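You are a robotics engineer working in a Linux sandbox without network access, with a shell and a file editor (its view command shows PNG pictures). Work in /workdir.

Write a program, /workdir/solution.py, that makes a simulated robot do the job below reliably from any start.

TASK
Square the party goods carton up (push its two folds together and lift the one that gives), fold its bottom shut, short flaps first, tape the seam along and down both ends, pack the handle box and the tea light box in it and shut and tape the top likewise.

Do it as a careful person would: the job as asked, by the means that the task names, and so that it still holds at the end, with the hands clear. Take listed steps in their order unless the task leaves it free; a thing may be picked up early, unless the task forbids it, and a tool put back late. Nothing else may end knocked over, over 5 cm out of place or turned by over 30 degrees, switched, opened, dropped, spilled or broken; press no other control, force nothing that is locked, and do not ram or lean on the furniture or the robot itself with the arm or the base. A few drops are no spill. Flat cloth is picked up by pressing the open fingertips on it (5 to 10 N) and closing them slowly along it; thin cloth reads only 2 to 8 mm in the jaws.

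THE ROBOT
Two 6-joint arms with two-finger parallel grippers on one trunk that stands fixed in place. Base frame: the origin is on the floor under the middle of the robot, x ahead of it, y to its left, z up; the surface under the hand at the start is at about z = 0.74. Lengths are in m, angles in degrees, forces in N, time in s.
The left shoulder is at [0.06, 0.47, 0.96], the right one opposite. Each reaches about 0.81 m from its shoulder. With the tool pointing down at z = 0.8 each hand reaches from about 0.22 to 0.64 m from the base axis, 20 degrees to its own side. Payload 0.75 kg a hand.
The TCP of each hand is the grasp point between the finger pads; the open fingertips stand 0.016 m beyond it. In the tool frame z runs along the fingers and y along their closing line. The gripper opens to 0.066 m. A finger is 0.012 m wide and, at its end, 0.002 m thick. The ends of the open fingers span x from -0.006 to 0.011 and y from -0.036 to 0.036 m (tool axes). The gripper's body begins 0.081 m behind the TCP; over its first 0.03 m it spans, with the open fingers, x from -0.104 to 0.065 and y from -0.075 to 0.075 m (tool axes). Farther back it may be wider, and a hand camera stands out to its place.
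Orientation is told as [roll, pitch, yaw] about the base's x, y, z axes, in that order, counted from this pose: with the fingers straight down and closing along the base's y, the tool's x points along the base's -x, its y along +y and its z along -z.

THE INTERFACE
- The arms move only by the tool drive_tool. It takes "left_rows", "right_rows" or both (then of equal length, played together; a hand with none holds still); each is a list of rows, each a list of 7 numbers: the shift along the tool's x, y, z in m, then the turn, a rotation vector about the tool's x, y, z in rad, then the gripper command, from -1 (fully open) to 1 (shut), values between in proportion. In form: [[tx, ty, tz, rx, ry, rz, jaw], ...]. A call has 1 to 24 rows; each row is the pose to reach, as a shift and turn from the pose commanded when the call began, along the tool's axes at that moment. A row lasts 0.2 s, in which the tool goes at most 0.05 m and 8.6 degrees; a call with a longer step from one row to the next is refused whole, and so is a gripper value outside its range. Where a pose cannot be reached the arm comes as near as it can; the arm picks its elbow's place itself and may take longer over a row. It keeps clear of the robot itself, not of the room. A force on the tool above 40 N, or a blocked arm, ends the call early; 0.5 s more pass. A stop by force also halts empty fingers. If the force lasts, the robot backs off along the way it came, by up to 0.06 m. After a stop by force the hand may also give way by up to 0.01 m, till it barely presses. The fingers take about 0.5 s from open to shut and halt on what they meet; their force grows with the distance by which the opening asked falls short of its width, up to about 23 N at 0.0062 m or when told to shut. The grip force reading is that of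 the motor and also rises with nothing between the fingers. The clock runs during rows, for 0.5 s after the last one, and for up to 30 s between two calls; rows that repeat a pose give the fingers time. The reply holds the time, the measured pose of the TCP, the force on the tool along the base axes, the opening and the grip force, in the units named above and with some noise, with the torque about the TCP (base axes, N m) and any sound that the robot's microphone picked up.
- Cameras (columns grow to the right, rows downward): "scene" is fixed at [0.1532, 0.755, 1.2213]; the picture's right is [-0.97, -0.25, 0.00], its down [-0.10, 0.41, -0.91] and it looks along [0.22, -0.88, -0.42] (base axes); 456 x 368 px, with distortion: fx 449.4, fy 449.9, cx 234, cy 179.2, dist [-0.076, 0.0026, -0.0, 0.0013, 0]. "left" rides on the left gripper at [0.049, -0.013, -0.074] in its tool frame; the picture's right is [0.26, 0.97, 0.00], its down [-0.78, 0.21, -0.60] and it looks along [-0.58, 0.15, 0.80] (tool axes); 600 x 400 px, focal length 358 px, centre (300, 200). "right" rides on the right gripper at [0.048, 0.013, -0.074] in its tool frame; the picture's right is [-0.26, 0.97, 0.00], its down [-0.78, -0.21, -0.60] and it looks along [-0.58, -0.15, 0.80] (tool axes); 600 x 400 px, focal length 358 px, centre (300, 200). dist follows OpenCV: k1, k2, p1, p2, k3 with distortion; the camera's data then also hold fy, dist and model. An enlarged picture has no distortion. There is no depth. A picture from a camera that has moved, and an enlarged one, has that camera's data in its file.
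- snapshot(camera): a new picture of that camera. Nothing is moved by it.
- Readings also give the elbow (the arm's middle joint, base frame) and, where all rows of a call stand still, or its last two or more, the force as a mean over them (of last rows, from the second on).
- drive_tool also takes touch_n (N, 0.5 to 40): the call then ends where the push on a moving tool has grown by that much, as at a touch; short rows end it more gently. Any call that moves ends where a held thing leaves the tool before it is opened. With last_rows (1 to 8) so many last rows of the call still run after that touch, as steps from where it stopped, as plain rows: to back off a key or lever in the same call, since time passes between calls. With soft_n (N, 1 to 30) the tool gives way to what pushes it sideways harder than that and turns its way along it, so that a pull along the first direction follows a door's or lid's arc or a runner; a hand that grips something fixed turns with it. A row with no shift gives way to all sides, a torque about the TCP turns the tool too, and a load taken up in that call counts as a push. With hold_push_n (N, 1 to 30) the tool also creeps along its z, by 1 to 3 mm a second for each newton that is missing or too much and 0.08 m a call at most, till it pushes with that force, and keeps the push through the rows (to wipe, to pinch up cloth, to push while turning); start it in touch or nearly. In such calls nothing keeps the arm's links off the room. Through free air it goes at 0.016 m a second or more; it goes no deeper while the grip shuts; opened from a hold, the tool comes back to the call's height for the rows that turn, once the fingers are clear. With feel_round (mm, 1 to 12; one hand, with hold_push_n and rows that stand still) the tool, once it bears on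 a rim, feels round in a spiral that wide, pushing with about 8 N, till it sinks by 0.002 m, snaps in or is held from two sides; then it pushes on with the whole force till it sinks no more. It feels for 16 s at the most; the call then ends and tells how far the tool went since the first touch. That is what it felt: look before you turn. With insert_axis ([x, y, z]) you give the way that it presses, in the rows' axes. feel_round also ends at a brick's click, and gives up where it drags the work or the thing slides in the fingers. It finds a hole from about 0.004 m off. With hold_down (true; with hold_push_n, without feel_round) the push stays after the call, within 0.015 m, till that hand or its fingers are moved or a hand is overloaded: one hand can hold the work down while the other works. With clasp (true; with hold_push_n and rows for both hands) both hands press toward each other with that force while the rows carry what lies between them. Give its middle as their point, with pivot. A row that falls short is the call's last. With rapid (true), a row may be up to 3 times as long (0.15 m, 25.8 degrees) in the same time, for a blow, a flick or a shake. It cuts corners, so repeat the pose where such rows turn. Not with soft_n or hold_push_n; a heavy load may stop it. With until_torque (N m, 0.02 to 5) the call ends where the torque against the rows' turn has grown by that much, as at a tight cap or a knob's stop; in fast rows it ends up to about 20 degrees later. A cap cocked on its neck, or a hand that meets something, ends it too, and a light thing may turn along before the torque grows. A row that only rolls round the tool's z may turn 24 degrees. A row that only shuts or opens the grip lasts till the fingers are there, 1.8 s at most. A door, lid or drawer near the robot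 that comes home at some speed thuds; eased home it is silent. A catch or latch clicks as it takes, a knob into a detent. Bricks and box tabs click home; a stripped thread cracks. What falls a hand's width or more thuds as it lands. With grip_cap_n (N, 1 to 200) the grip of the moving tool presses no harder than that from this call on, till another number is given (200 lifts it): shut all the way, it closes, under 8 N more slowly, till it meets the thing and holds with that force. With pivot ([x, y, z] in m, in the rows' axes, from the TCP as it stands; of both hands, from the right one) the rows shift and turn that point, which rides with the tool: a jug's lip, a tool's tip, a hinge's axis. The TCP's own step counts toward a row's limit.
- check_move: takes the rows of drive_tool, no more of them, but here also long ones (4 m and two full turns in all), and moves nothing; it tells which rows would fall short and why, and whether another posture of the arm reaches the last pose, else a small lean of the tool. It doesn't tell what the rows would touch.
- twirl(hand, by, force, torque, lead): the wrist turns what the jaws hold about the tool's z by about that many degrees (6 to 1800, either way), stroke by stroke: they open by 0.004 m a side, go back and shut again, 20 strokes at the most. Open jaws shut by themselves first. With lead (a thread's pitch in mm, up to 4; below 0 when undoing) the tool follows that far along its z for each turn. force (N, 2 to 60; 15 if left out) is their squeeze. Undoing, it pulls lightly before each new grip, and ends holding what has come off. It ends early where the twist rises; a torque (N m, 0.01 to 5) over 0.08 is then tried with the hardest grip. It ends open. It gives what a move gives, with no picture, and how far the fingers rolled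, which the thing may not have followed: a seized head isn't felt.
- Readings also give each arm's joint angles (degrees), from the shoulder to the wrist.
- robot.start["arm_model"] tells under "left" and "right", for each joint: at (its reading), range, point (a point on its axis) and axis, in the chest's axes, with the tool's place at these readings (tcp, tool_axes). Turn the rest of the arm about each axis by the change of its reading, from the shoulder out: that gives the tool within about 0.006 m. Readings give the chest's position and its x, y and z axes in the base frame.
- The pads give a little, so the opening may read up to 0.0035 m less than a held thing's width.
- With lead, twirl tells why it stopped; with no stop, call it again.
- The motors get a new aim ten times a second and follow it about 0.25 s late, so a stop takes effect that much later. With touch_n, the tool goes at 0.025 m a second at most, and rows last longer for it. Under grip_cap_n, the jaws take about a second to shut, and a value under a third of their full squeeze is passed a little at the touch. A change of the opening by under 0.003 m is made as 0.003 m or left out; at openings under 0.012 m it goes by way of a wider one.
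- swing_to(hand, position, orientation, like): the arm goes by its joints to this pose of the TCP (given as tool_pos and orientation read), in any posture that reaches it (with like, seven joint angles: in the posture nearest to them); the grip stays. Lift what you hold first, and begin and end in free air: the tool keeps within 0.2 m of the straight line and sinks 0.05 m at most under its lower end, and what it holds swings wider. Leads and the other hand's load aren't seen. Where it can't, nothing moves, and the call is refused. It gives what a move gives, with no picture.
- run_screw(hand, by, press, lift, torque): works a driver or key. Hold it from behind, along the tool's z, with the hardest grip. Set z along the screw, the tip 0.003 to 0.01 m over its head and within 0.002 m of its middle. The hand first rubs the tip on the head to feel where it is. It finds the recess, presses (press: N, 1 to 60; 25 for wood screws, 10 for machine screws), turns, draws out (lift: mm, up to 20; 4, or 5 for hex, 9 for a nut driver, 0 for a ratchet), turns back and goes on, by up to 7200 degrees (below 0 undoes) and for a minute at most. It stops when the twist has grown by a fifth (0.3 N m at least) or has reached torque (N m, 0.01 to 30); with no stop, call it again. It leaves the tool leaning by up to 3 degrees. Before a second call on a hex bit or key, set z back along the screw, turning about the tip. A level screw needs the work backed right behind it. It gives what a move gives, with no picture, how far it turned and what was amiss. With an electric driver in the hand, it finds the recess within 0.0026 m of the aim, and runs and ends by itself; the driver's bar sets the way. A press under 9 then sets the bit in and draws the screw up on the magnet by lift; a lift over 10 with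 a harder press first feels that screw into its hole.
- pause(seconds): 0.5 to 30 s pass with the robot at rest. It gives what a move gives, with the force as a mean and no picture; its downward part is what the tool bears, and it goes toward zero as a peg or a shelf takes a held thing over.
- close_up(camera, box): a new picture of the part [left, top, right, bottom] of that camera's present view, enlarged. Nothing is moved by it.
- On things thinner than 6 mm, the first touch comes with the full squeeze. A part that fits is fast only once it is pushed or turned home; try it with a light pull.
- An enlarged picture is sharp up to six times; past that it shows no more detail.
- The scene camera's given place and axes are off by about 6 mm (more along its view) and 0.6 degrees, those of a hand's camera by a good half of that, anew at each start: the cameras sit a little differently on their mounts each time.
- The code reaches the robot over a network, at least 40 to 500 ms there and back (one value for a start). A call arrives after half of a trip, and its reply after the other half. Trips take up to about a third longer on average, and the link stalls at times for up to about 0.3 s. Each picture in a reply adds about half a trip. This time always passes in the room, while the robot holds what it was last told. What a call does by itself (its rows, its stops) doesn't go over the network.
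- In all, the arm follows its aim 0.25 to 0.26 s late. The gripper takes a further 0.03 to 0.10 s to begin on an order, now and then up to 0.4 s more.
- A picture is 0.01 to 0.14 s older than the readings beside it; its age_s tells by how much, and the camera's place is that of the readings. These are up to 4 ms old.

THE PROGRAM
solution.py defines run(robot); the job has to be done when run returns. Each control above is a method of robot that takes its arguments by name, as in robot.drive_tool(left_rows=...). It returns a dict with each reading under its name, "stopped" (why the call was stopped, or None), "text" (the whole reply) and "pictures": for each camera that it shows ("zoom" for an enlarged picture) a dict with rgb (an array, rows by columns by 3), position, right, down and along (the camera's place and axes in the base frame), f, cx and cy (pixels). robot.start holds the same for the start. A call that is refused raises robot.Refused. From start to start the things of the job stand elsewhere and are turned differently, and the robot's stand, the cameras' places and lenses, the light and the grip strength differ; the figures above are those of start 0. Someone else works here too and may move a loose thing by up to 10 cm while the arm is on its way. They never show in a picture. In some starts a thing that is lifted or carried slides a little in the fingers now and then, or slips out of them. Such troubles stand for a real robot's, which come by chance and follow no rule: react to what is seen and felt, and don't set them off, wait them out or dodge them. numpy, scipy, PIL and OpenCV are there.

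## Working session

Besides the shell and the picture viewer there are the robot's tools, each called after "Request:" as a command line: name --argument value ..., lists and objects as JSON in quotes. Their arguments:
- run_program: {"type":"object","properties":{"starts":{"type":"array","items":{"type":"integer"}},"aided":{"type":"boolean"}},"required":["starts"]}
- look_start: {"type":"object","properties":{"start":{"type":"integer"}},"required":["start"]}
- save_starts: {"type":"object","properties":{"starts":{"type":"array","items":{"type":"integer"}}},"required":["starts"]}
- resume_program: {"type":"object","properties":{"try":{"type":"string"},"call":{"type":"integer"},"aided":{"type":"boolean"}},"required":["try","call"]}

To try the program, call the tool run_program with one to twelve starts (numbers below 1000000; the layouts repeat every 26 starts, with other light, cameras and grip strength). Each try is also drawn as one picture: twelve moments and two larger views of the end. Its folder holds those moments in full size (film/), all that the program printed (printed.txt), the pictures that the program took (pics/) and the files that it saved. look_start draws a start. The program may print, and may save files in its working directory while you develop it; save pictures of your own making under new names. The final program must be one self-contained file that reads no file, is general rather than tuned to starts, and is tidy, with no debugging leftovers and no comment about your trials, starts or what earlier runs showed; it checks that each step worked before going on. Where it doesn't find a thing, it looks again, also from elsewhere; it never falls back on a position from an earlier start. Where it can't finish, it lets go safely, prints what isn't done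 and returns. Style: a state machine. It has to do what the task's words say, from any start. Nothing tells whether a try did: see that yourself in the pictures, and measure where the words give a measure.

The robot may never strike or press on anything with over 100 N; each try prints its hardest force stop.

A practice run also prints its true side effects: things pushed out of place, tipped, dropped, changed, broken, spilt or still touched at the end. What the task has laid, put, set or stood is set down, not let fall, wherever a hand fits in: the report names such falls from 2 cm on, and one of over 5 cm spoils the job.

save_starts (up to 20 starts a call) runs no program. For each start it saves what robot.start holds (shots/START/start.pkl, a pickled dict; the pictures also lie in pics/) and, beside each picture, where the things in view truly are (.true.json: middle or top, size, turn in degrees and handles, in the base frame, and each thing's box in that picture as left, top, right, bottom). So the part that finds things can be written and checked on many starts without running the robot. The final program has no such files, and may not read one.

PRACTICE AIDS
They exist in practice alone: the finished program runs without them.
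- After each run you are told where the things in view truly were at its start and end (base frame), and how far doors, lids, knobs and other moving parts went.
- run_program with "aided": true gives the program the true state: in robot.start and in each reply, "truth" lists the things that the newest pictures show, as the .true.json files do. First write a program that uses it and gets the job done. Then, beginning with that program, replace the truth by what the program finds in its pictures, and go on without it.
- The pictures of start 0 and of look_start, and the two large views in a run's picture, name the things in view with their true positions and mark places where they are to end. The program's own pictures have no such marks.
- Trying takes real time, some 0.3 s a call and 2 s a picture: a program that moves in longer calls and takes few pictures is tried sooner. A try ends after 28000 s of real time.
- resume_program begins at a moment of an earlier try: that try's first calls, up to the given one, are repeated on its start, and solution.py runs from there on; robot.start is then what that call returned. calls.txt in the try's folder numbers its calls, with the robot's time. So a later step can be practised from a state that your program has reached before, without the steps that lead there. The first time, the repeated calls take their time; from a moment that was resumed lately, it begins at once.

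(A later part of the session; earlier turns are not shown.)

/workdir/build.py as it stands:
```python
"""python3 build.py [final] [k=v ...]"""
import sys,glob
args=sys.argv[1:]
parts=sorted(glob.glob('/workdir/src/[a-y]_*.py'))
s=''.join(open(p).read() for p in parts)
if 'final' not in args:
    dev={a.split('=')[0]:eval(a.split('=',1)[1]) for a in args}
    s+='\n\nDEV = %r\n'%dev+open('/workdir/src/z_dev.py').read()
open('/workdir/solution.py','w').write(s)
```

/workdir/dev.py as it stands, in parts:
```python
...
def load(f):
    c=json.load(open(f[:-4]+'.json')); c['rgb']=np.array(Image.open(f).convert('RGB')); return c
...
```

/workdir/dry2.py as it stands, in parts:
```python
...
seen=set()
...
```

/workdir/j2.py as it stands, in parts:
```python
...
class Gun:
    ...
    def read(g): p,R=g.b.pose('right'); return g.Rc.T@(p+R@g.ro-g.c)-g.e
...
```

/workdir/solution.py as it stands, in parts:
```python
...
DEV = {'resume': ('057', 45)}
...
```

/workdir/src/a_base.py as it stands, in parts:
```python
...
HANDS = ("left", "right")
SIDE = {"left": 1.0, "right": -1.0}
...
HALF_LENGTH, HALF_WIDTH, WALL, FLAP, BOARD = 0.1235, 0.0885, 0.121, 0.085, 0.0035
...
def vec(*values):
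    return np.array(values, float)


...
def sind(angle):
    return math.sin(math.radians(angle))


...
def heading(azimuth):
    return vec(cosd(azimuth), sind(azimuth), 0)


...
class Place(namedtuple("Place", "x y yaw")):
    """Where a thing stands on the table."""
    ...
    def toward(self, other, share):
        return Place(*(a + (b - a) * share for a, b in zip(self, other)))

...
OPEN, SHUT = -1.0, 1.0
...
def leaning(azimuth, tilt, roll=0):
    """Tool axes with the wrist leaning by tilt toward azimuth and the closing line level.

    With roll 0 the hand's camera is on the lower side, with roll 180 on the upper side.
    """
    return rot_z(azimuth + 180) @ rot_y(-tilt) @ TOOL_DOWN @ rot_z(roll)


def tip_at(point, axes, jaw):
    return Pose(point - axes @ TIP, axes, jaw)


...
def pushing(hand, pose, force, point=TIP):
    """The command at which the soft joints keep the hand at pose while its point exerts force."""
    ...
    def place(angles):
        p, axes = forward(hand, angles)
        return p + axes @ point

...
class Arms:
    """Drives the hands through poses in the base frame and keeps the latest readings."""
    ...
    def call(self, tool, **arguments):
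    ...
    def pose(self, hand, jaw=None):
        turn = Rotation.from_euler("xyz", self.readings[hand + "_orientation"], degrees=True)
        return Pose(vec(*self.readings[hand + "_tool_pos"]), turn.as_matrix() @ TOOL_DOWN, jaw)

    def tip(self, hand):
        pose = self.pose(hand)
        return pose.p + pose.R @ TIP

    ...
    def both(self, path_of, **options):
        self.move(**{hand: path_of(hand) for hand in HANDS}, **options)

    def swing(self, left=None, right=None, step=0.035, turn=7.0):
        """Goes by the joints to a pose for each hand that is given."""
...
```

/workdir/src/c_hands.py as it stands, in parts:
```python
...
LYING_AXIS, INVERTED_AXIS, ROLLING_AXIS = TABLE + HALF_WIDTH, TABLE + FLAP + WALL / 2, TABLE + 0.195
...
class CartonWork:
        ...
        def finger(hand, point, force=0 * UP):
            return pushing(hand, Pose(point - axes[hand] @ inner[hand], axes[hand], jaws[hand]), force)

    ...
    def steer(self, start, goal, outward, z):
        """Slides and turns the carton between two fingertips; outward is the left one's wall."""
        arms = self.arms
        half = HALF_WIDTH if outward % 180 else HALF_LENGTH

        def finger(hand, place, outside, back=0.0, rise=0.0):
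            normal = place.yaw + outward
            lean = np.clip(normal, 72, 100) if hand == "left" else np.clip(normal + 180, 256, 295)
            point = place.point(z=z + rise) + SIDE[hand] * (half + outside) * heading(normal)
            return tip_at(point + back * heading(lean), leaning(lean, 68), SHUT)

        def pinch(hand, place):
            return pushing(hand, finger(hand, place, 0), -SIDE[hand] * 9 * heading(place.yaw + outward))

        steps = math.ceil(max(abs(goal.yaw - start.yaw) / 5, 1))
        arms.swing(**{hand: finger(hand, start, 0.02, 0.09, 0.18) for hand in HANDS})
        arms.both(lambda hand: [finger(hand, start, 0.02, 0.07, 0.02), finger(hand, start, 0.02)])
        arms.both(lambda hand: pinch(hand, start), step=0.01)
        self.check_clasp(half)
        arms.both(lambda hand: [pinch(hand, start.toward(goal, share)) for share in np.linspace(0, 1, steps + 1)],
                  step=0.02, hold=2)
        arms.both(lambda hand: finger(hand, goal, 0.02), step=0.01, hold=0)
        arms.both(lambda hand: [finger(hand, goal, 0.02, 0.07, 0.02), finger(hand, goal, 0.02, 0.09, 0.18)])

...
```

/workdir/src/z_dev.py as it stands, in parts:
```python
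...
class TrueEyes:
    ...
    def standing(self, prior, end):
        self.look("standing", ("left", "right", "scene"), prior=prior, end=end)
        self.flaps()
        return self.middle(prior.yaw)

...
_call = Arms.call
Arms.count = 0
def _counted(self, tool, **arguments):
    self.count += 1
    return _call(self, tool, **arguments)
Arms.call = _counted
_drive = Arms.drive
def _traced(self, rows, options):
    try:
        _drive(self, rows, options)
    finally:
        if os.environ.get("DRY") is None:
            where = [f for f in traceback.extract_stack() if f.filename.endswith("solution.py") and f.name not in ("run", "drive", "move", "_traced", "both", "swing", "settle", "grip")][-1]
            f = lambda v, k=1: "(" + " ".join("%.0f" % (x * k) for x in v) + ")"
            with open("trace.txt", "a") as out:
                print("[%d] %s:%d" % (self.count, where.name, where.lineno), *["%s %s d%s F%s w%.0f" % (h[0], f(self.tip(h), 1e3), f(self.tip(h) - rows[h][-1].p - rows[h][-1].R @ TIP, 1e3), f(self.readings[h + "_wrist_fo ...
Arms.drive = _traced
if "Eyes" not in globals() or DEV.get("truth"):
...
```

View /workdir/view/a.png

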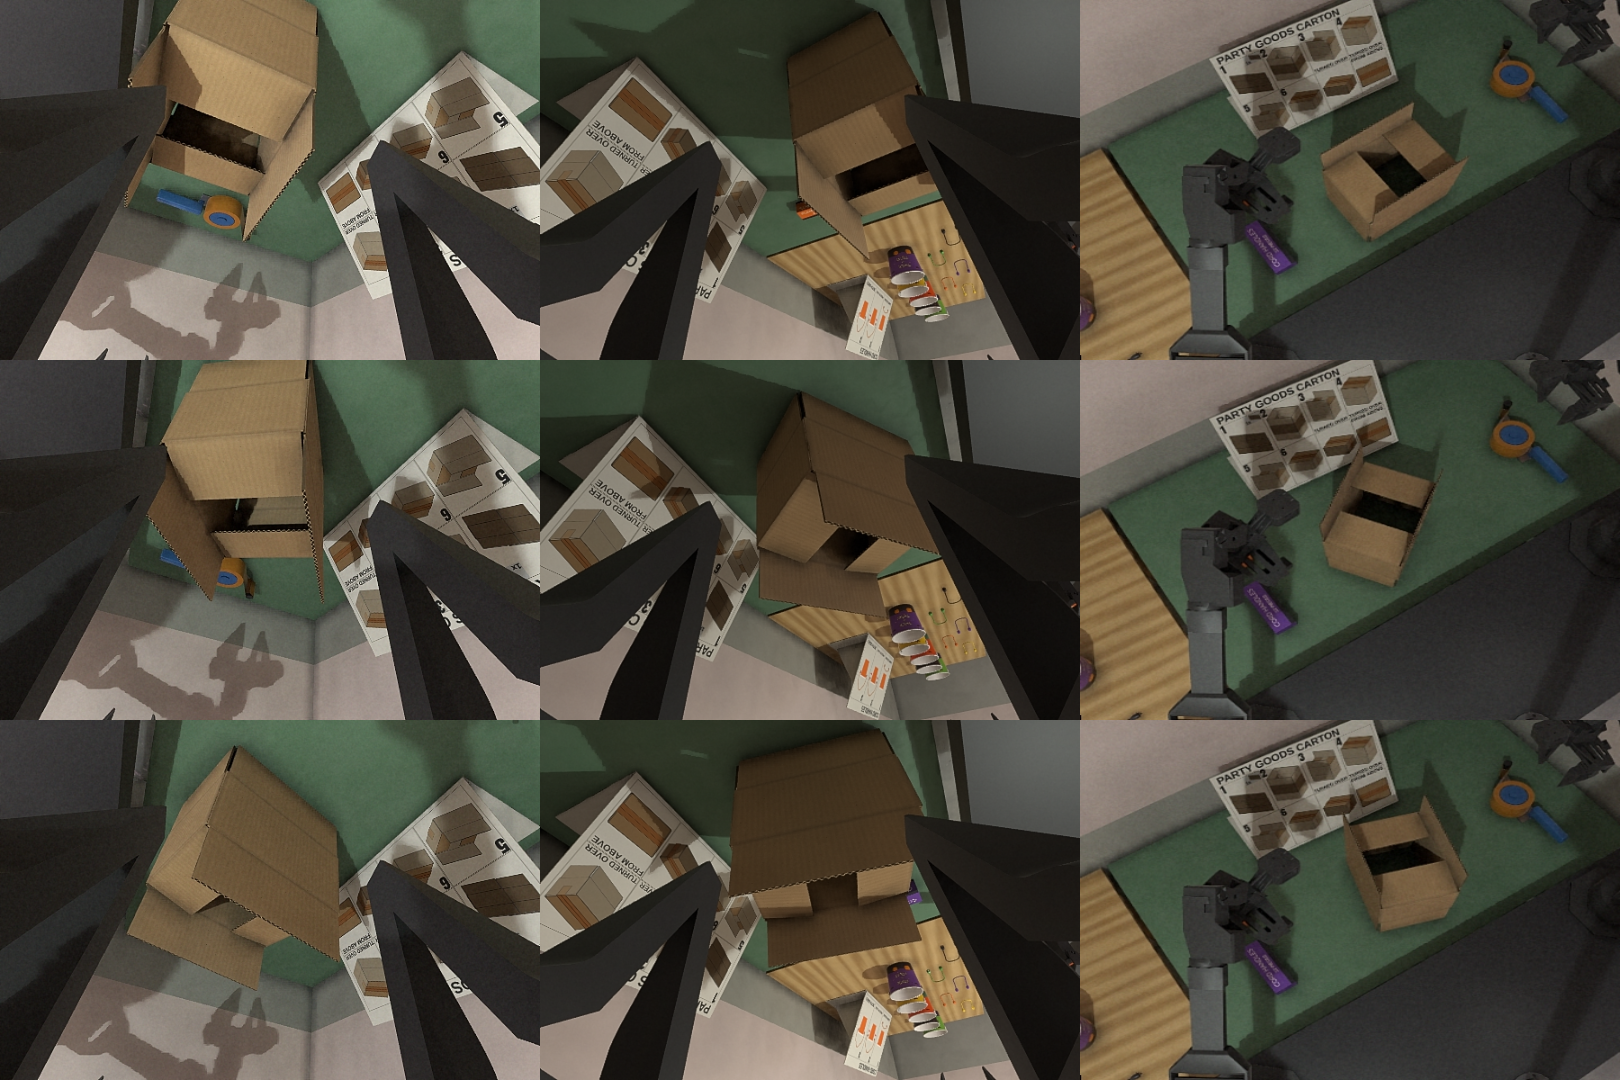

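```bash
cd /workdir; python3 - <<'E'
import pickle,glob,cv2,numpy as np
f=sorted(glob.glob('runs/058_start7/look_*standing.pkl'))
d=pickle.load(open(f[3],'rb'))
P=d['pictures']
a=cv2.resize(P['right']['rgb'][0:150,350:550],None,fx=4,fy=4,interpolation=cv2.INTER_CUBIC)
b=cv2.resize(P['left']['rgb'][0:150,80:280],None,fx=4,fy=4,interpolation=cv2.INTER_CUBIC)
s=P['scene']['rgb']; print(s.shape,{k:v for k,v in P['scene'].items() if k!='rgb'})
h,w=s.shape[:2]
c=cv2.resize(s[int(h*.4):int(h*.85),int(w*.3):int(w*.95)],(1600,600),interpolation=cv2.INTER_CUBIC)
im=np.vstack([np.hstack([a,b]),c])
im=(255*(im/255.)**0.6).astype(np.uint8)
cv2.imwrite('view/a.png',im[...,::-1])
E
cat lib.py | head -60
```

```text
(368, 456, 3) {'position': array([0.0347, 0.2659, 2.0295]), 'right': array([-0.5567, -0.8307,  0.    ]), 'down': array([-0.7799,  0.5227, -0.3442]), 'along': array([ 0.2859, -0.1916, -0.9389]), 'f': 469.0, 'cx': 234.0, 'cy': 179.2, 'fy': 469.6, 'dist': array([-0.076 ,  0.0026, -0.    ,  0.0013,  0.    ]), 'model': 'radial', 'age_s': 0.045}
import numpy as np, math
from scipy.spatial.transform import Rotation as Rot
np.set_printoptions(precision=4, suppress=True, linewidth=170)
R0=np.diag([-1.,1.,-1.])
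SH={'left':np.array([0.06,0.47,0.96]),'right':np.array([0.06,-0.47,0.96])}
SG={'left':-1.,'right':1.}
LO=np.array([-175,-104,2,-175,-105,-175.]);HI=np.array([175,70,178,175,126,175.])
def V(*a): return np.array(a,float)
def unit(v): v=np.asarray(v,float); return v/np.linalg.norm(v)
def rot(axis,deg): return Rot.from_rotvec(unit(axis)*math.radians(deg)).as_matrix()
def Rx(d): return rot((1,0,0),d)
def Ry(d): return rot((0,1,0),d)
def Rz(d): return rot((0,0,1),d)
def rv(R): return Rot.from_matrix(R).as_rotvec()
def rpy2R(o): return Rot.from_euler('xyz',o,degrees=True).as_matrix()@R0
def R2rpy(R): return Rot.from_matrix(R@R0).as_euler('xyz',degrees=True)
def frame(z,y=None,x=None):
    z=unit(z)
    if y is not None:
        y=np.asarray(y,float); y=unit(y-z*(y@z)); x=np.cross(y,z)
    else:
        x=np.asarray(x,float); x=unit(x-z*(x@z)); y=np.cross(z,x)
    return np.column_stack([x,y,z])
L1=math.hypot(0.3,0.06);A1=math.degrees(math.atan2(0.06,0.3));L2=0.3;L3=0.1997
RT=np.array([[0,0,1.],[0,1,0],[-1,0,0]])
def fk(h,q):
    s=SG[h]
    Ra=Rz(s*q[0]); e=SH[h]+Ra@Ry(q[1]+A1)@V(0,0,L1)
    Rb=Ra@Ry(q[1]+q[2]-90); w=e+Rb@V(L2,0,0)
    Rc=Rb@Rx(s*q[3])@Ry(q[4])@Rx(s*q[5])
    return w+Rc@V(L3,0,0),Rc@RT,e,w
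def ik(h,p,R):
    s=SG[h]; w=p-R[:,2]*L3-SH[h]
    r=math.hypot(w[0],w[1]); d=np.linalg.norm(w)
    if d>L1+L2-1e-4 or d<0.05: return []
    q0=s*math.degrees(math.atan2(w[1],w[0]))
    a=math.degrees(math.acos((L1*L1+d*d-L2*L2)/(2*L1*d)))
    b=math.degrees(math.acos((L1*L1+L2*L2-d*d)/(2*L1*L2)))
    q1=math.degrees(math.atan2(r,w[2]))-a-A1; q2=180-b+A1
    M=(Rz(s*q0)@Ry(q1+q2-90)).T@R@RT.T
    out=[]
    for sg in (1,-1):
        q4=sg*math.degrees(math.acos(np.clip(M[0,0],-1,1)))
        q3=math.degrees(math.atan2(sg*M[1,0],-sg*M[2,0])); q5=math.degrees(math.atan2(sg*M[0,1],sg*M[0,2]))
        out.append(V(q0,q1,q2,s*q3,q4,s*q5))
    return out
def near_ik(h,p,R,q):
    S=ik(h,p,R)
    if not S: return None
    S=[a+360*np.round((q-a)/360) for a in S]
    return min(S,key=lambda a:np.abs(a-q).sum())
def margin(q): return float(min((q-LO).min(),(HI-q).min()))
def q6(j): return V(j[0],j[1],j[3],j[4],j[5],j[6])
def q7(q): return [float(a) for a in (q[0],q[1],0,q[2],q[3],q[4],q[5])]
def jaw(w): return float(np.clip(1-2*w/0.066,-1,1))
class Bot:
    def __init__(s,robot,verbose=True):
        s.robot=robot; s.r=robot.start; s.v=verbose; s.n=0
        s.cmd={h:s.pose(h) for h in SH}
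        s.jaw={h:(-1. if s.r[h+'_width']>0.06 else 1.) for h in SH}
```

View /workdir/view/a.png

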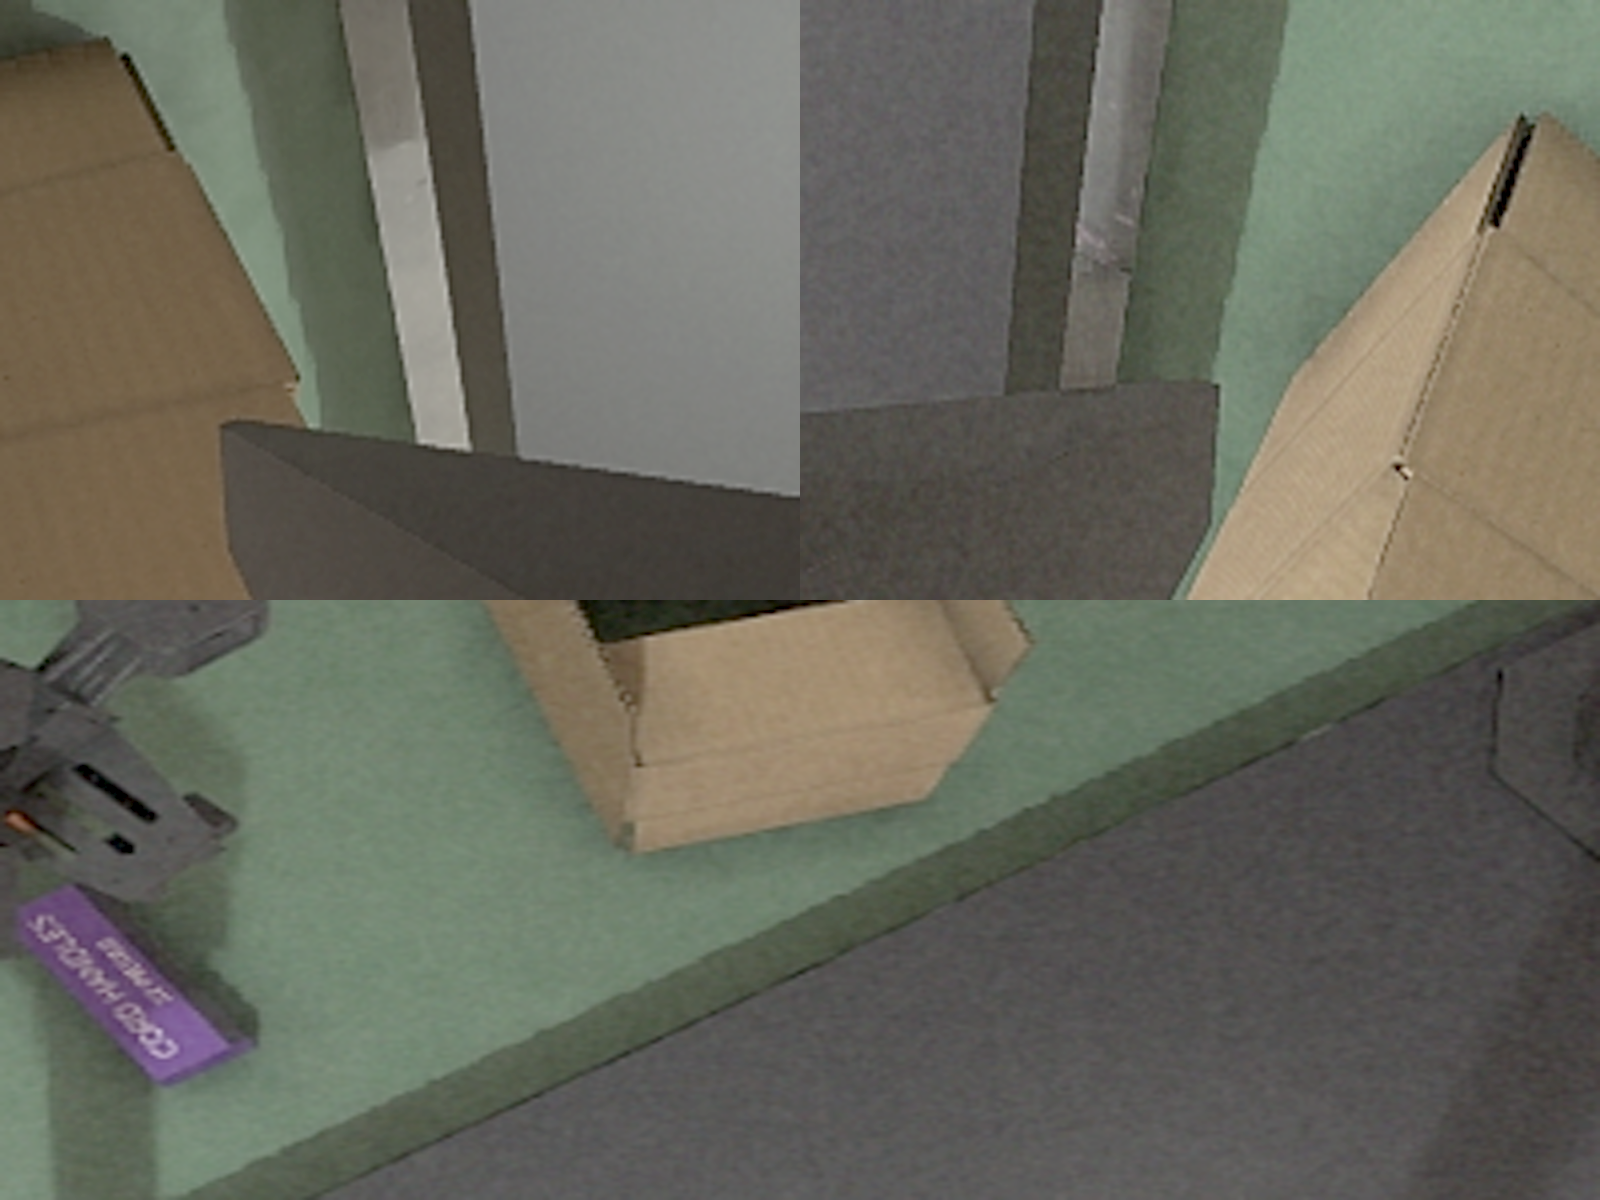

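```bash
cd /workdir; python3 - <<'E'
import re
p='src/c_hands.py'; s=open(p).read()
s=s.replace('''        def pinch(hand, place):
            return pushing(hand, finger(hand, place, 0), -SIDE[hand] * 9 * heading(place.yaw + outward))
''','''        def pinch(hand, place, rise=0.0):
            return pushing(hand, finger(hand, place, 0, 0, rise), -SIDE[hand] * 14 * heading(place.yaw + outward))
''')
s=s.replace('''        arms.both(lambda hand: [pinch(hand, start.toward(goal, share)) for share in np.linspace(0, 1, steps + 1)],
                  step=0.02, hold=2)
''','''        arms.both(lambda hand: [pinch(hand, start.toward(goal, share), 0.02) for share in np.linspace(0, 1, steps + 1)],
                  step=0.015)
        arms.both(lambda hand: pinch(hand, goal), step=0.008)
''')
open(p,'w').write(s)
p='src/z_dev.py'; s=open(p).read()
s=s.replace('''    count = 0
    while state and count < DEV.get("states", 60):
        count += 1
''','''    count, seen = 0, []
    while state and count < DEV.get("states", 60):
        count += 1
        seen.append(state)
        if seen[-6:] == [state] * 6: break
''')
open(p,'w').write(s)
E
python3 build.py "resume=('058',73)"; python3 dry2.py 7 | tail -3
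```

```text
7 t=746 == [287] finish t=737
     tight right [('turn_for_taping', 868), ('steer_to', 863), ('steer', 456), ('_traced', 1038)]
```

Request:
resume_program --try "058_start7" --call 73 --aided true

```text
start 7: the program ran to its end; ended at 230 s after 57 calls; force stops 0; side effects: none; picture: runs/059_start7/film.png
truly, at the start (base frame, m): party goods carton middle [0.387, -0.025, 0.742], turned -90.0 degrees; handle box middle [0.359, 0.245, 0.759], turned -70.0 degrees; party goods carton inside top [0.332, -0.025, 0.828], turned -90.0 degrees; tea light box middle [0.573, 0.256, 0.758], turned 177.0 degrees; party goods carton left bottom flap middle [0.287, 0.011, 0.749], turned to 0.0 degrees (shut 90.0, open 0.0); party goods carton front bottom flap middle [0.283, -0.025, 0.742], turned to 0.0 degrees (shut 90.0, open 0.0); party goods carton back bottom flap middle [0.282, -0.194, 0.752], turned to 0.0 degrees (shut 90.0, open 0.0); party goods carton left wall middle [0.387, 0.01, 0.749], turned to 2.0 degrees (shut 90.0, open 0.0); party goods carton back wall middle [0.386, -0.195, 0.752], turned to 178.0 degrees (shut 90.0, open 0.0); party goods carton left top flap middle [0.487, 0.009, 0.749], turned to 0.0 degrees (shut 90.0, open 0.0); party goods carton front top flap middle [0.491, -0.026, 0.742], turned to 0.0 degrees (shut 90.0, open 0.0); party goods carton back top flap middle [0.49, -0.196, 0.752], turned to 0.0 degrees (shut 90.0, open 0.0)
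truly, at the end (base frame, m): party goods carton middle [0.396, -0.192, 0.886], turned -11.0 degrees; handle box middle [0.373, 0.275, 0.759], turned 1.0 degrees; party goods carton inside top [0.413, -0.107, 0.941], turned -11.0 degrees; tea light box middle [0.573, 0.256, 0.758], turned 177.0 degrees; party goods carton back bottom flap middle [0.437, -0.022, 0.99], turned to -1.4 degrees (shut 90.0, open 0.0); party goods carton front bottom flap middle [0.396, -0.193, 0.99], turned to -1.2 degrees (shut 90.0, open 0.0); party goods carton back wall middle [0.437, -0.023, 0.886], turned to 92.4 degrees (shut 90.0, open 0.0); party goods carton left bottom flap middle [0.339, -0.093, 0.951], turned to 80.2 degrees (shut 90.0, open 0.0); party goods carton right bottom flap middle [0.495, -0.121, 0.949], turned to 81.8 degrees (shut 90.0, open 0.0); party goods carton left wall middle [0.297, -0.083, 0.886], turned to 87.6 degrees (shut 90.0, open 0.0); party goods carton back top flap middle [0.437, -0.023, 0.783], turned to 0.5 degrees (shut 90.0, open 0.0); party goods carton front top flap middle [0.396, -0.191, 0.783], turned to 0.8 degrees (shut 90.0, open 0.0); party goods carton left top flap middle [0.297, -0.083, 0.787], turned to -0.0 degrees (shut 90.0, open 0.0); party goods carton right top flap middle [0.536, -0.131, 0.787], turned to -0.0 degrees (shut 90.0, open 0.0); blue tape gun middle [0.438, -0.541, 0.769], turned -3.0 degrees; carton leaflet middle [0.753, -0.084, 0.873], turned -92.0 degrees
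truly, parts that move: party goods carton left bottom flap turns from 90 (shut) to 0 (open) degrees: 0 at the start, 0 to 152.3 on the way, 80.2 at the end; party goods carton front bottom flap turns from 90 (shut) to 0 (open) degrees: 0 at the start, -1.4 to 0.1 on the way, -1.2 at the end; party goods carton back bottom flap turns from 90 (shut) to 0 (open) degrees: 0 at the start, -1.4 to 0 on the way, -1.4 at the end; party goods carton left wall turns from 90 (shut) to 0 (open) degrees: 2 at the start, 2 to 93.4 on the way, 87.6 at the end; party goods carton back wall turns from 90 (shut) to 0 (open) degrees: 178 at the start, 86.6 to 178 on the way, 92.4 at the end; party goods carton left top flap turns from 90 (shut) to 0 (open) degrees: 0 at the start, 0 to 0 on the way, -0 at the end; party goods carton front top flap turns from 90 (shut) to 0 (open) degrees: 0 at the start, 0 to 2.5 on the way, 0.8 at the end; party goods carton back top flap turns from 90 (shut) to 0 (open) degrees: 0 at the start, 0 to 2.6 on the way, 0.5 at the end
== [74] turn_for_taping t=126
    C [0.262, -0.044, 0.886] -87.0 90 bbf=-1 btf=0 bw=92 fbf=-1 ftf=0 lbf=81 ltf=0 lw=88 rbf=82 rtf=-0 rw=88
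span -0.0019
== [86] turn_for_taping t=150
    C [0.331, -0.096, 0.886] -55.0 90 bbf=-1 btf=0 bw=92 fbf=-1 ftf=0 lbf=81 ltf=0 lw=88 rbf=82 rtf=-0 rw=88
span 0.0044
== [97] turn_for_taping t=171
    C [0.393, -0.193, 0.886] -14.0 90 bbf=-1 btf=0 bw=92 fbf=-1 ftf=0 lbf=80 ltf=0 lw=88 rbf=82 rtf=-0 rw=88
span -0.0007
== [108] turn_for_taping t=190
    C [0.395, -0.192, 0.886] -13.0 90 bbf=-1 btf=0 bw=92 fbf=-1 ftf=0 lbf=80 ltf=0 lw=88 rbf=82 rtf=-0 rw=88
span -0.0009
== [119] turn_for_taping t=210
    C [0.395, -0.192, 0.886] -12.0 90 bbf=-1 btf=0 bw=92 fbf=-1 ftf=0 lbf=80 ltf=0 lw=88 rbf=82 rtf=-0 rw=88
span -0.0011
```

```bash
cd /workdir; python3 - <<'E'
p='src/z_dev.py'; s=open(p).read()
s=s.replace('''self.readings["stopped"] or "", file=out)
''','''self.readings["stopped"] or "", spy(self), file=out)
''')
s=s.replace('''_drive = Arms.drive
''','''def spy(arms):
    if not DEV.get("spy"): return ""
    t = {x["name"].replace("party goods ", ""): x for x in arms.call("snapshot", camera=DEV["spy"]).get("truth") or []}
    if "carton" not in t or "carton back wall" not in t: return ""
    c = (vec(*t["carton"]["centre"]) + vec(*t["carton back wall"]["centre"])) / 2
    return "C %s %s %s lw %s" % (np.round(c * 1e3).astype(int), t["carton"]["yaw"], t["carton"].get("tilt"), t.get("carton left wall", {}).get("now"))
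_drive = Arms.drive
''')
open(p,'w').write(s)
E
python3 build.py "resume=('059',97)" states=1 "spy='scene'"
```

```text
(no output)
```

Request:
resume_program --try "059_start7" --call 97 --aided true

```text
start 7: the program ran to its end; ended at 193 s after 20 calls; force stops 0; side effects: none; picture: runs/060_start7/film.png
truly, at the start (base frame, m): party goods carton middle [0.387, -0.025, 0.742], turned -90.0 degrees; handle box middle [0.359, 0.245, 0.759], turned -70.0 degrees; party goods carton inside top [0.332, -0.025, 0.828], turned -90.0 degrees; tea light box middle [0.573, 0.256, 0.758], turned 177.0 degrees; party goods carton left bottom flap middle [0.287, 0.011, 0.749], turned to 0.0 degrees (shut 90.0, open 0.0); party goods carton front bottom flap middle [0.283, -0.025, 0.742], turned to 0.0 degrees (shut 90.0, open 0.0); party goods carton back bottom flap middle [0.282, -0.194, 0.752], turned to 0.0 degrees (shut 90.0, open 0.0); party goods carton left wall middle [0.387, 0.01, 0.749], turned to 2.0 degrees (shut 90.0, open 0.0); party goods carton back wall middle [0.386, -0.195, 0.752], turned to 178.0 degrees (shut 90.0, open 0.0); party goods carton left top flap middle [0.487, 0.009, 0.749], turned to 0.0 degrees (shut 90.0, open 0.0); party goods carton front top flap middle [0.491, -0.026, 0.742], turned to 0.0 degrees (shut 90.0, open 0.0); party goods carton back top flap middle [0.49, -0.196, 0.752], turned to 0.0 degrees (shut 90.0, open 0.0)
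truly, at the end (base frame, m): party goods carton middle [0.395, -0.192, 0.886], turned -12.0 degrees; handle box middle [0.373, 0.275, 0.759], turned 1.0 degrees; party goods carton inside top [0.414, -0.108, 0.941], turned -12.0 degrees; tea light box middle [0.573, 0.256, 0.758], turned 177.0 degrees; party goods carton front bottom flap middle [0.395, -0.193, 0.99], turned to -1.2 degrees (shut 90.0, open 0.0); party goods carton back bottom flap middle [0.44, -0.023, 0.99], turned to -1.4 degrees (shut 90.0, open 0.0); party goods carton back wall middle [0.439, -0.024, 0.886], turned to 92.4 degrees (shut 90.0, open 0.0); party goods carton left bottom flap middle [0.339, -0.093, 0.951], turned to 80.3 degrees (shut 90.0, open 0.0); party goods carton right bottom flap middle [0.495, -0.124, 0.949], turned to 81.8 degrees (shut 90.0, open 0.0); party goods carton left wall middle [0.298, -0.082, 0.886], turned to 87.6 degrees (shut 90.0, open 0.0); party goods carton back top flap middle [0.439, -0.025, 0.783], turned to 0.6 degrees (shut 90.0, open 0.0); party goods carton front top flap middle [0.395, -0.192, 0.783], turned to 0.8 degrees (shut 90.0, open 0.0); party goods carton left top flap middle [0.298, -0.082, 0.787], turned to -0.0 degrees (shut 90.0, open 0.0); party goods carton right top flap middle [0.536, -0.135, 0.787], turned to -0.0 degrees (shut 90.0, open 0.0); blue tape gun middle [0.438, -0.541, 0.769], turned -3.0 degrees; carton leaflet middle [0.753, -0.084, 0.873], turned -92.0 degrees
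truly, parts that move: party goods carton left bottom flap turns from 90 (shut) to 0 (open) degrees: 0 at the start, 0 to 81 on the way, 80.3 at the end; party goods carton front bottom flap turns from 90 (shut) to 0 (open) degrees: 0 at the start, -1.4 to 0 on the way, -1.2 at the end; party goods carton back bottom flap turns from 90 (shut) to 0 (open) degrees: 0 at the start, -1.4 to 0 on the way, -1.4 at the end; party goods carton left wall turns from 90 (shut) to 0 (open) degrees: 2 at the start, 2 to 87.7 on the way, 87.6 at the end; party goods carton back wall turns from 90 (shut) to 0 (open) degrees: 178 at the start, 92.3 to 178 on the way, 92.4 at the end; party goods carton left top flap turns from 90 (shut) to 0 (open) degrees: 0 at the start, 0 to 0 on the way, -0 at the end; party goods carton front top flap turns from 90 (shut) to 0 (open) degrees: 0 at the start, 0 to 1.5 on the way, 0.8 at the end; party goods carton back top flap turns from 90 (shut) to 0 (open) degrees: 0 at the start, 0 to 2.6 on the way, 0.6 at the end
== [98] turn_for_taping t=172
    C [0.393, -0.193, 0.886] -14.0 90 bbf=-1 btf=0 bw=92 fbf=-1 ftf=0 lbf=80 ltf=0 lw=88 rbf=82 rtf=-0 rw=88
span -0.0008
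```

```bash
cd /workdir; cat runs/060_start7/trace.txt
```

```text
[99] watch:782 l (344 221 1178) d(4 2 -6) F(2 -2 -1) w66 r (341 -370 1185) d(1 -2 1) F(-4 -1 -4) w66  C [ 418 -110  886] -14.0 90 lw 87.6
[104] steer:455 l (469 83 1068) d(4 0 3) F(3 0 3) w0 r (369 -303 1063) d(-1 -0 -2) F(7 -1 0) w0  C [ 418 -110  886] -14.0 90 lw 87.6
[106] steer:456 l (441 -3 885) d(-3 1 -1) F(-9 6 3) w0 r (390 -214 887) d(-2 2 2) F(-3 -2 3) w0  C [ 418 -110  886] -14.0 90 lw 87.6
[108] steer:457 l (434 -27 887) d(35 28 -2) F(-5 18 2) w0 r (397 -199 888) d(10 -18 -0) F(-7 -15 3) w0  C [ 418 -109  886] -13.0 90 lw 87.6
[110] steer:459 l (393 -14 895) d(37 23 -14) F(12 4 -5) w0 r (353 -186 906) d(10 -11 -3) F(5 -9 -6) w0  C [ 419 -106  888] -13.0 91 lw 87.6
[112] steer:461 l (394 -14 892) d(38 23 3) F(5 11 3) w0 r (354 -186 889) d(11 -11 0) F(-3 -14 4) w0  C [ 418 -106  886] -13.0 90 lw 87.6
[114] steer:462 l (396 5 881) d(1 -1 -4) F(6 -5 -2) w0 r (345 -203 884) d(-1 3 -1) F(5 2 -6) w0  C [ 417 -108  886] -12.0 90 lw 87.6
[116] steer:463 l (417 94 1054) d(2 1 -11) F(-0 -2 -5) w0 r (326 -293 1061) d(1 0 -4) F(1 1 -4) w0  C [ 417 -108  886] -12.0 90 lw 87.6
```

```bash
cd /workdir; cat > src/zz_exp.py <<'E'


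def experiment(job):
    arms = job.arms
    for flip, off, jaw in ((0, 22, OPEN), (0, 12, SHUT), (0, 6, SHUT), (0, 0, SHUT), (180, 10, SHUT), (180, 22, SHUT), (180, 32, SHUT), (180, 42, SHUT)):
        c = job.eyes.standing(job.carton, "bottom")
        def finger(hand, outside, rise=0.0):
            normal = c.yaw - 90
            point = c.point(z=INVERTED_AXIS + rise) + SIDE[hand] * (HALF_WIDTH + outside) * heading(normal)
            return tip_at(point, leaning(normal + 90 - 90 * SIDE[hand], 90 - off, flip), jaw)
        def pinch(hand, rise):
            return pushing(hand, finger(hand, 0, rise), -SIDE[hand] * 12 * heading(c.yaw - 90))
        try:
            arms.swing(**{h: finger(h, 0.08, 0.2) for h in HANDS})
            arms.both(lambda h: [finger(h, 0.07, 0.02), finger(h, 0.02)])
            arms.both(lambda h: pinch(h, 0), step=0.01)
            z0 = np.mean([arms.tip(h)[2] for h in HANDS])
            arms.both(lambda h: pinch(h, 0.035), step=0.01)
            print(flip, off, jaw, "tips rose", np.mean([arms.tip(h)[2] for h in HANDS]) - z0, spy(arms, "scene"))
            arms.both(lambda h: pinch(h, -0.003), step=0.01)
            arms.both(lambda h: finger(h, 0.02), step=0.01)
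            arms.both(lambda h: [finger(h, 0.07, 0.02), finger(h, 0.08, 0.2)])
        except Trouble as t:
            print(flip, off, jaw, t)
E
python3 - <<'E'
p='/workdir/src/z_dev.py'; s=open(p).read()
s=s.replace('''def spy(arms):
    if not DEV.get("spy"): return ""
''','''def spy(arms, camera=None):
    if not (camera or DEV.get("spy")): return ""
''').replace('camera=DEV["spy"]).get','camera=camera or DEV["spy"]).get')
s=s.replace('''    count, seen = 0, []
''','''    if DEV.get("exp"):
        return experiment(job)
    count, seen = 0, []
''')
open(p,'w').write(s)
p='/workdir/build.py'; s=open(p).read()
s=s.replace("+open('/workdir/src/z_dev.py').read()","+open('/workdir/src/z_dev.py').read()\n    if dev.get('exp'): s+=open('/workdir/src/zz_exp.py').read()")
open(p,'w').write(s)
E
python3 build.py "resume=('059',97)" exp=1
```

```text
(no output)
```

Request:
resume_program --try "059_start7" --call 97 --aided true

```text
start 7: the program ran to its end; ended at 293 s after 90 calls; force stops 0; side effects: none; picture: runs/061_start7/film.png
truly, at the start (base frame, m): party goods carton middle [0.387, -0.025, 0.742], turned -90.0 degrees; handle box middle [0.359, 0.245, 0.759], turned -70.0 degrees; party goods carton inside top [0.332, -0.025, 0.828], turned -90.0 degrees; tea light box middle [0.573, 0.256, 0.758], turned 177.0 degrees; party goods carton left bottom flap middle [0.287, 0.011, 0.749], turned to 0.0 degrees (shut 90.0, open 0.0); party goods carton front bottom flap middle [0.283, -0.025, 0.742], turned to 0.0 degrees (shut 90.0, open 0.0); party goods carton back bottom flap middle [0.282, -0.194, 0.752], turned to 0.0 degrees (shut 90.0, open 0.0); party goods carton left wall middle [0.387, 0.01, 0.749], turned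 to 2.0 degrees (shut 90.0, open 0.0); party goods carton back wall middle [0.386, -0.195, 0.752], turned to 178.0 degrees (shut 90.0, open 0.0); party goods carton left top flap middle [0.487, 0.009, 0.749], turned to 0.0 degrees (shut 90.0, open 0.0); party goods carton front top flap middle [0.491, -0.026, 0.742], turned to 0.0 degrees (shut 90.0, open 0.0); party goods carton back top flap middle [0.49, -0.196, 0.752], turned to 0.0 degrees (shut 90.0, open 0.0)
truly, at the end (base frame, m): party goods carton middle [0.423, -0.186, 0.886], turned -15.0 degrees; handle box middle [0.373, 0.275, 0.759], turned 1.0 degrees; party goods carton inside top [0.446, -0.102, 0.941], turned -15.0 degrees; tea light box middle [0.573, 0.256, 0.758], turned 177.0 degrees; party goods carton front bottom flap middle [0.423, -0.186, 0.99], turned to -1.1 degrees (shut 90.0, open 0.0); party goods carton back bottom flap middle [0.475, -0.019, 0.99], turned to -1.3 degrees (shut 90.0, open 0.0); party goods carton back wall middle [0.475, -0.02, 0.886], turned to 92.4 degrees (shut 90.0, open 0.0); party goods carton left bottom flap middle [0.372, -0.084, 0.951], turned to 80.1 degrees (shut 90.0, open 0.0); party goods carton right bottom flap middle [0.526, -0.122, 0.949], turned to 81.8 degrees (shut 90.0, open 0.0); party goods carton right wall middle [0.567, -0.135, 0.886], turned to 87.6 degrees (shut 90.0, open 0.0); party goods carton left wall middle [0.332, -0.071, 0.886], turned to 87.6 degrees (shut 90.0, open 0.0); party goods carton front top flap middle [0.423, -0.185, 0.783], turned to 0.9 degrees (shut 90.0, open 0.0); party goods carton back top flap middle [0.475, -0.02, 0.783], turned to 0.2 degrees (shut 90.0, open 0.0); party goods carton right top flap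 middle [0.567, -0.135, 0.787], turned to -0.0 degrees (shut 90.0, open 0.0); party goods carton left top flap middle [0.332, -0.071, 0.787], turned to -0.0 degrees (shut 90.0, open 0.0); carton leaflet middle [0.753, -0.084, 0.873], turned -92.0 degrees
truly, parts that move: party goods carton left bottom flap turns from 90 (shut) to 0 (open) degrees: 0 at the start, 0 to 80.3 on the way, 80.1 at the end; party goods carton front bottom flap turns from 90 (shut) to 0 (open) degrees: 0 at the start, -1.2 to 0 on the way, -1.1 at the end; party goods carton back bottom flap turns from 90 (shut) to 0 (open) degrees: 0 at the start, -1.4 to 0 on the way, -1.3 at the end; party goods carton left wall turns from 90 (shut) to 0 (open) degrees: 2 at the start, 2 to 87.6 on the way, 87.6 at the end; party goods carton back wall turns from 90 (shut) to 0 (open) degrees: 178 at the start, 92.4 to 178 on the way, 92.4 at the end; party goods carton left top flap turns from 90 (shut) to 0 (open) degrees: 0 at the start, 0 to 0 on the way, -0 at the end; party goods carton front top flap turns from 90 (shut) to 0 (open) degrees: 0 at the start, 0 to 1.2 on the way, 0.9 at the end; party goods carton back top flap turns from 90 (shut) to 0 (open) degrees: 0 at the start, -0.5 to 0.6 on the way, 0.2 at the end
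    C [0.393, -0.193, 0.886] -14.0 90 bbf=-1 btf=1 bw=92 fbf=-1 ftf=1 lbf=80 ltf=-0 lw=88 rbf=82 rtf=-0 rw=88
0 22 -1.0 tips rose 0.02099479945932492 C [ 419 -108  887] -13.0 90 lw 87.6
    C [0.396, -0.19, 0.886] -13.0 90 bbf=-1 btf=0 bw=92 fbf=-1 ftf=1 lbf=80 ltf=-0 lw=88 rbf=82 rtf=-0 rw=88
0 12 1.0 tips rose 0.022216723559748797 C [ 428 -108  909] -14.0 94 lw 87.6
    C [0.402, -0.19, 0.886] -14.0 90 bbf=-1 btf=-0 bw=92 fbf=-1 ftf=1 lbf=80 ltf=-0 lw=88 rbf=82 rtf=-0 rw=88
0 6 1.0 tips rose 0.02216964329174831 C [ 434 -110  909] -14.0 93 lw 87.6
    C [0.407, -0.191, 0.886] -15.0 90 bbf=-1 btf=-0 bw=92 fbf=-1 ftf=1 lbf=80 ltf=-0 lw=88 rbf=82 rtf=-0 rw=88
0 0 1.0 tips rose 0.02379651278279349 C [ 441 -109  911] -15.0 92 lw 87.6
    C [0.413, -0.191, 0.886] -15.0 90 bbf=-1 btf=-0 bw=92 fbf=-1 ftf=1 lbf=80 ltf=-0 lw=88 rbf=82 rtf=-0 rw=88
180 10 1.0 tips rose 0.020489777646082175 C [ 449 -110  907] -16.0 94 lw 87.6
    C [0.417, -0.191, 0.886] -17.0 90 bbf=-1 btf=-0 bw=92 fbf=-1 ftf=1 lbf=80 ltf=-0 lw=88 rbf=82 rtf=-0 rw=88
180 22 1.0 tips rose 0.020901693684637235 C [ 448 -108  887] -16.0 90 lw 87.6
    C [0.422, -0.19, 0.886] -15.0 90 bbf=-1 btf=0 bw=92 fbf=-1 ftf=1 lbf=80 ltf=-0 lw=88 rbf=82 rtf=-0 rw=88
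180 32 1.0 tips rose 0.019761191059865513 C [ 449 -106  887] -15.0 90 lw 87.6
    C [0.424, -0.188, 0.886] -15.0 90 bbf=-1 btf=0 bw=92 fbf=-1 ftf=1 lbf=80 ltf=-0 lw=88 rbf=82 rtf=-0 rw=88
180 42 1.0 tips rose 0.019287588560762514 C [ 450 -104  886] -15.0 90 lw 87.6
```

```bash
cd /workdir; grep -n -i "def \|tilt" job.py | head -120; wc -l job.py j2.py; ls runs | tr '\n' ' '
```

```text
4:    def __init__(s,b,fr,RT,j=1):
7:    def tip(s,h): p,R=s.b.pose(h); return s.Rc.T@(p+R@TIP-s.c)
8:    def mv(s,l=None,r=None,**k):
15:    def rep(s,tag,cam='scene'): rep(s.b,tag,list(s.RT),cam,(s.c,s.Rc))
16:def wall(b): return b.truth['carton left wall']['now']
17:def crack(b):
41:def sframe(b):
45:def take_gun(b):
52:    def lift(a,t): return (p+Rg@V(0.247*(1-cd(a))-0.029*sd(a),0,0.247*sd(a)+0.029*(cd(a)-1)+0.008),Rg@Ry(-t)@R0)
56:def roller(b,sg=1):
65:    def __init__(g,b,fr,s,ro):
67:    def set(g,ro):
69:    def pose(g,P,phi):
72:    def go(g,L,**k): g.last=L[-1]; return g.b.go(right=[g.pose(*a) for a in L],**k)
73:    def true(g): g.b.snap('right'); return g.Rc.T@(roller(g.b)[0]-g.c)
74:    def rep(g,tag,cam='scene'):
82:def inhand(b,sg=1):
  85 job.py
  51 j2.py
 136 total
003_start13 004_start17 005_start20 006_start17 007_start10 008_start10 009_start10 010_start10 011_start12 012_start7 013_start7 014_start7 015_start14 016_start19 017_start14 018_start14 019_start14 020_start14 021_start7 022_start7 023_start7 024_start7 025_start7 026_start7 027_start7 028_start7 029_start7 030_start7 031_start7 032_start7 033_start7 034_start7 035_start7 036_start7 037_start7 038_start7 039_start7 040_start7 041_start7 042_start7 043_start7 044_start7 045_start7 046_start7 047_start7 048_start7 049_start7 050_start7 051_start7 052_start7 053_start10 054_start7 055_start7 056_start7 057_start7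 058_start7 059_start7 060_start7 061_start7 
```

```bash
cd /workdir; cat > src/zz_exp.py <<'E'


def experiment(job):
    arms = job.arms
    for flip, off, jaw in ((0, 15, SHUT), (0, 18, SHUT), (180, 15, SHUT), (180, 18, SHUT), (0, 15, OPEN), (90, 12, SHUT), (90, 22, SHUT), (90, 35, SHUT), (90, 12, OPEN), (90, 25, OPEN), (0, 35, OPEN)):
        c = job.eyes.standing(job.carton, "bottom")
        goal = Place(0.39, -0.1, 168)
        def finger(hand, c, outside, rise=0.0):
            normal = c.yaw - 90
            point = c.point(z=INVERTED_AXIS + rise) + SIDE[hand] * (HALF_WIDTH + outside) * heading(normal)
            axes = leaning(normal + 90 - 90 * SIDE[hand], 90 - off, flip * (-SIDE[hand] if flip == 90 else 1))
            if flip == 90 and jaw == OPEN: point = point + SIDE[hand] * 0.033 * sind(off) * heading(normal)
            return tip_at(point, axes, jaw)
        def pinch(hand, c, rise):
            return pushing(hand, finger(hand, c, 0, rise), -SIDE[hand] * 12 * heading(c.yaw - 90))
        try:
            arms.swing(**{h: finger(h, c, 0.08, 0.2) for h in HANDS})
            arms.both(lambda h: [finger(h, c, 0.07, 0.02), finger(h, c, 0.02)])
            arms.both(lambda h: pinch(h, c, 0), step=0.01)
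            z0 = np.mean([arms.tip(h)[2] for h in HANDS])
            arms.both(lambda h: pinch(h, c, 0.035), step=0.01)
            print(flip, off, jaw, "true angles", [round(math.degrees(math.asin(-arms.pose(h).R[2, 2]))) for h in HANDS], "tips rose %.3f" % (np.mean([arms.tip(h)[2] for h in HANDS]) - z0), spy(arms, "scene"))
            arms.both(lambda h: [pinch(h, goal, 0.035), pinch(h, goal, -0.003)], step=0.01)
            arms.both(lambda h: finger(h, goal, 0.02), step=0.01)
            arms.both(lambda h: [finger(h, goal, 0.07, 0.02), finger(h, goal, 0.08, 0.2)])
        except Trouble as t:
            print(flip, off, jaw, t)
E
python3 build.py "resume=('059',97)" exp=1
```

```text
(no output)
```

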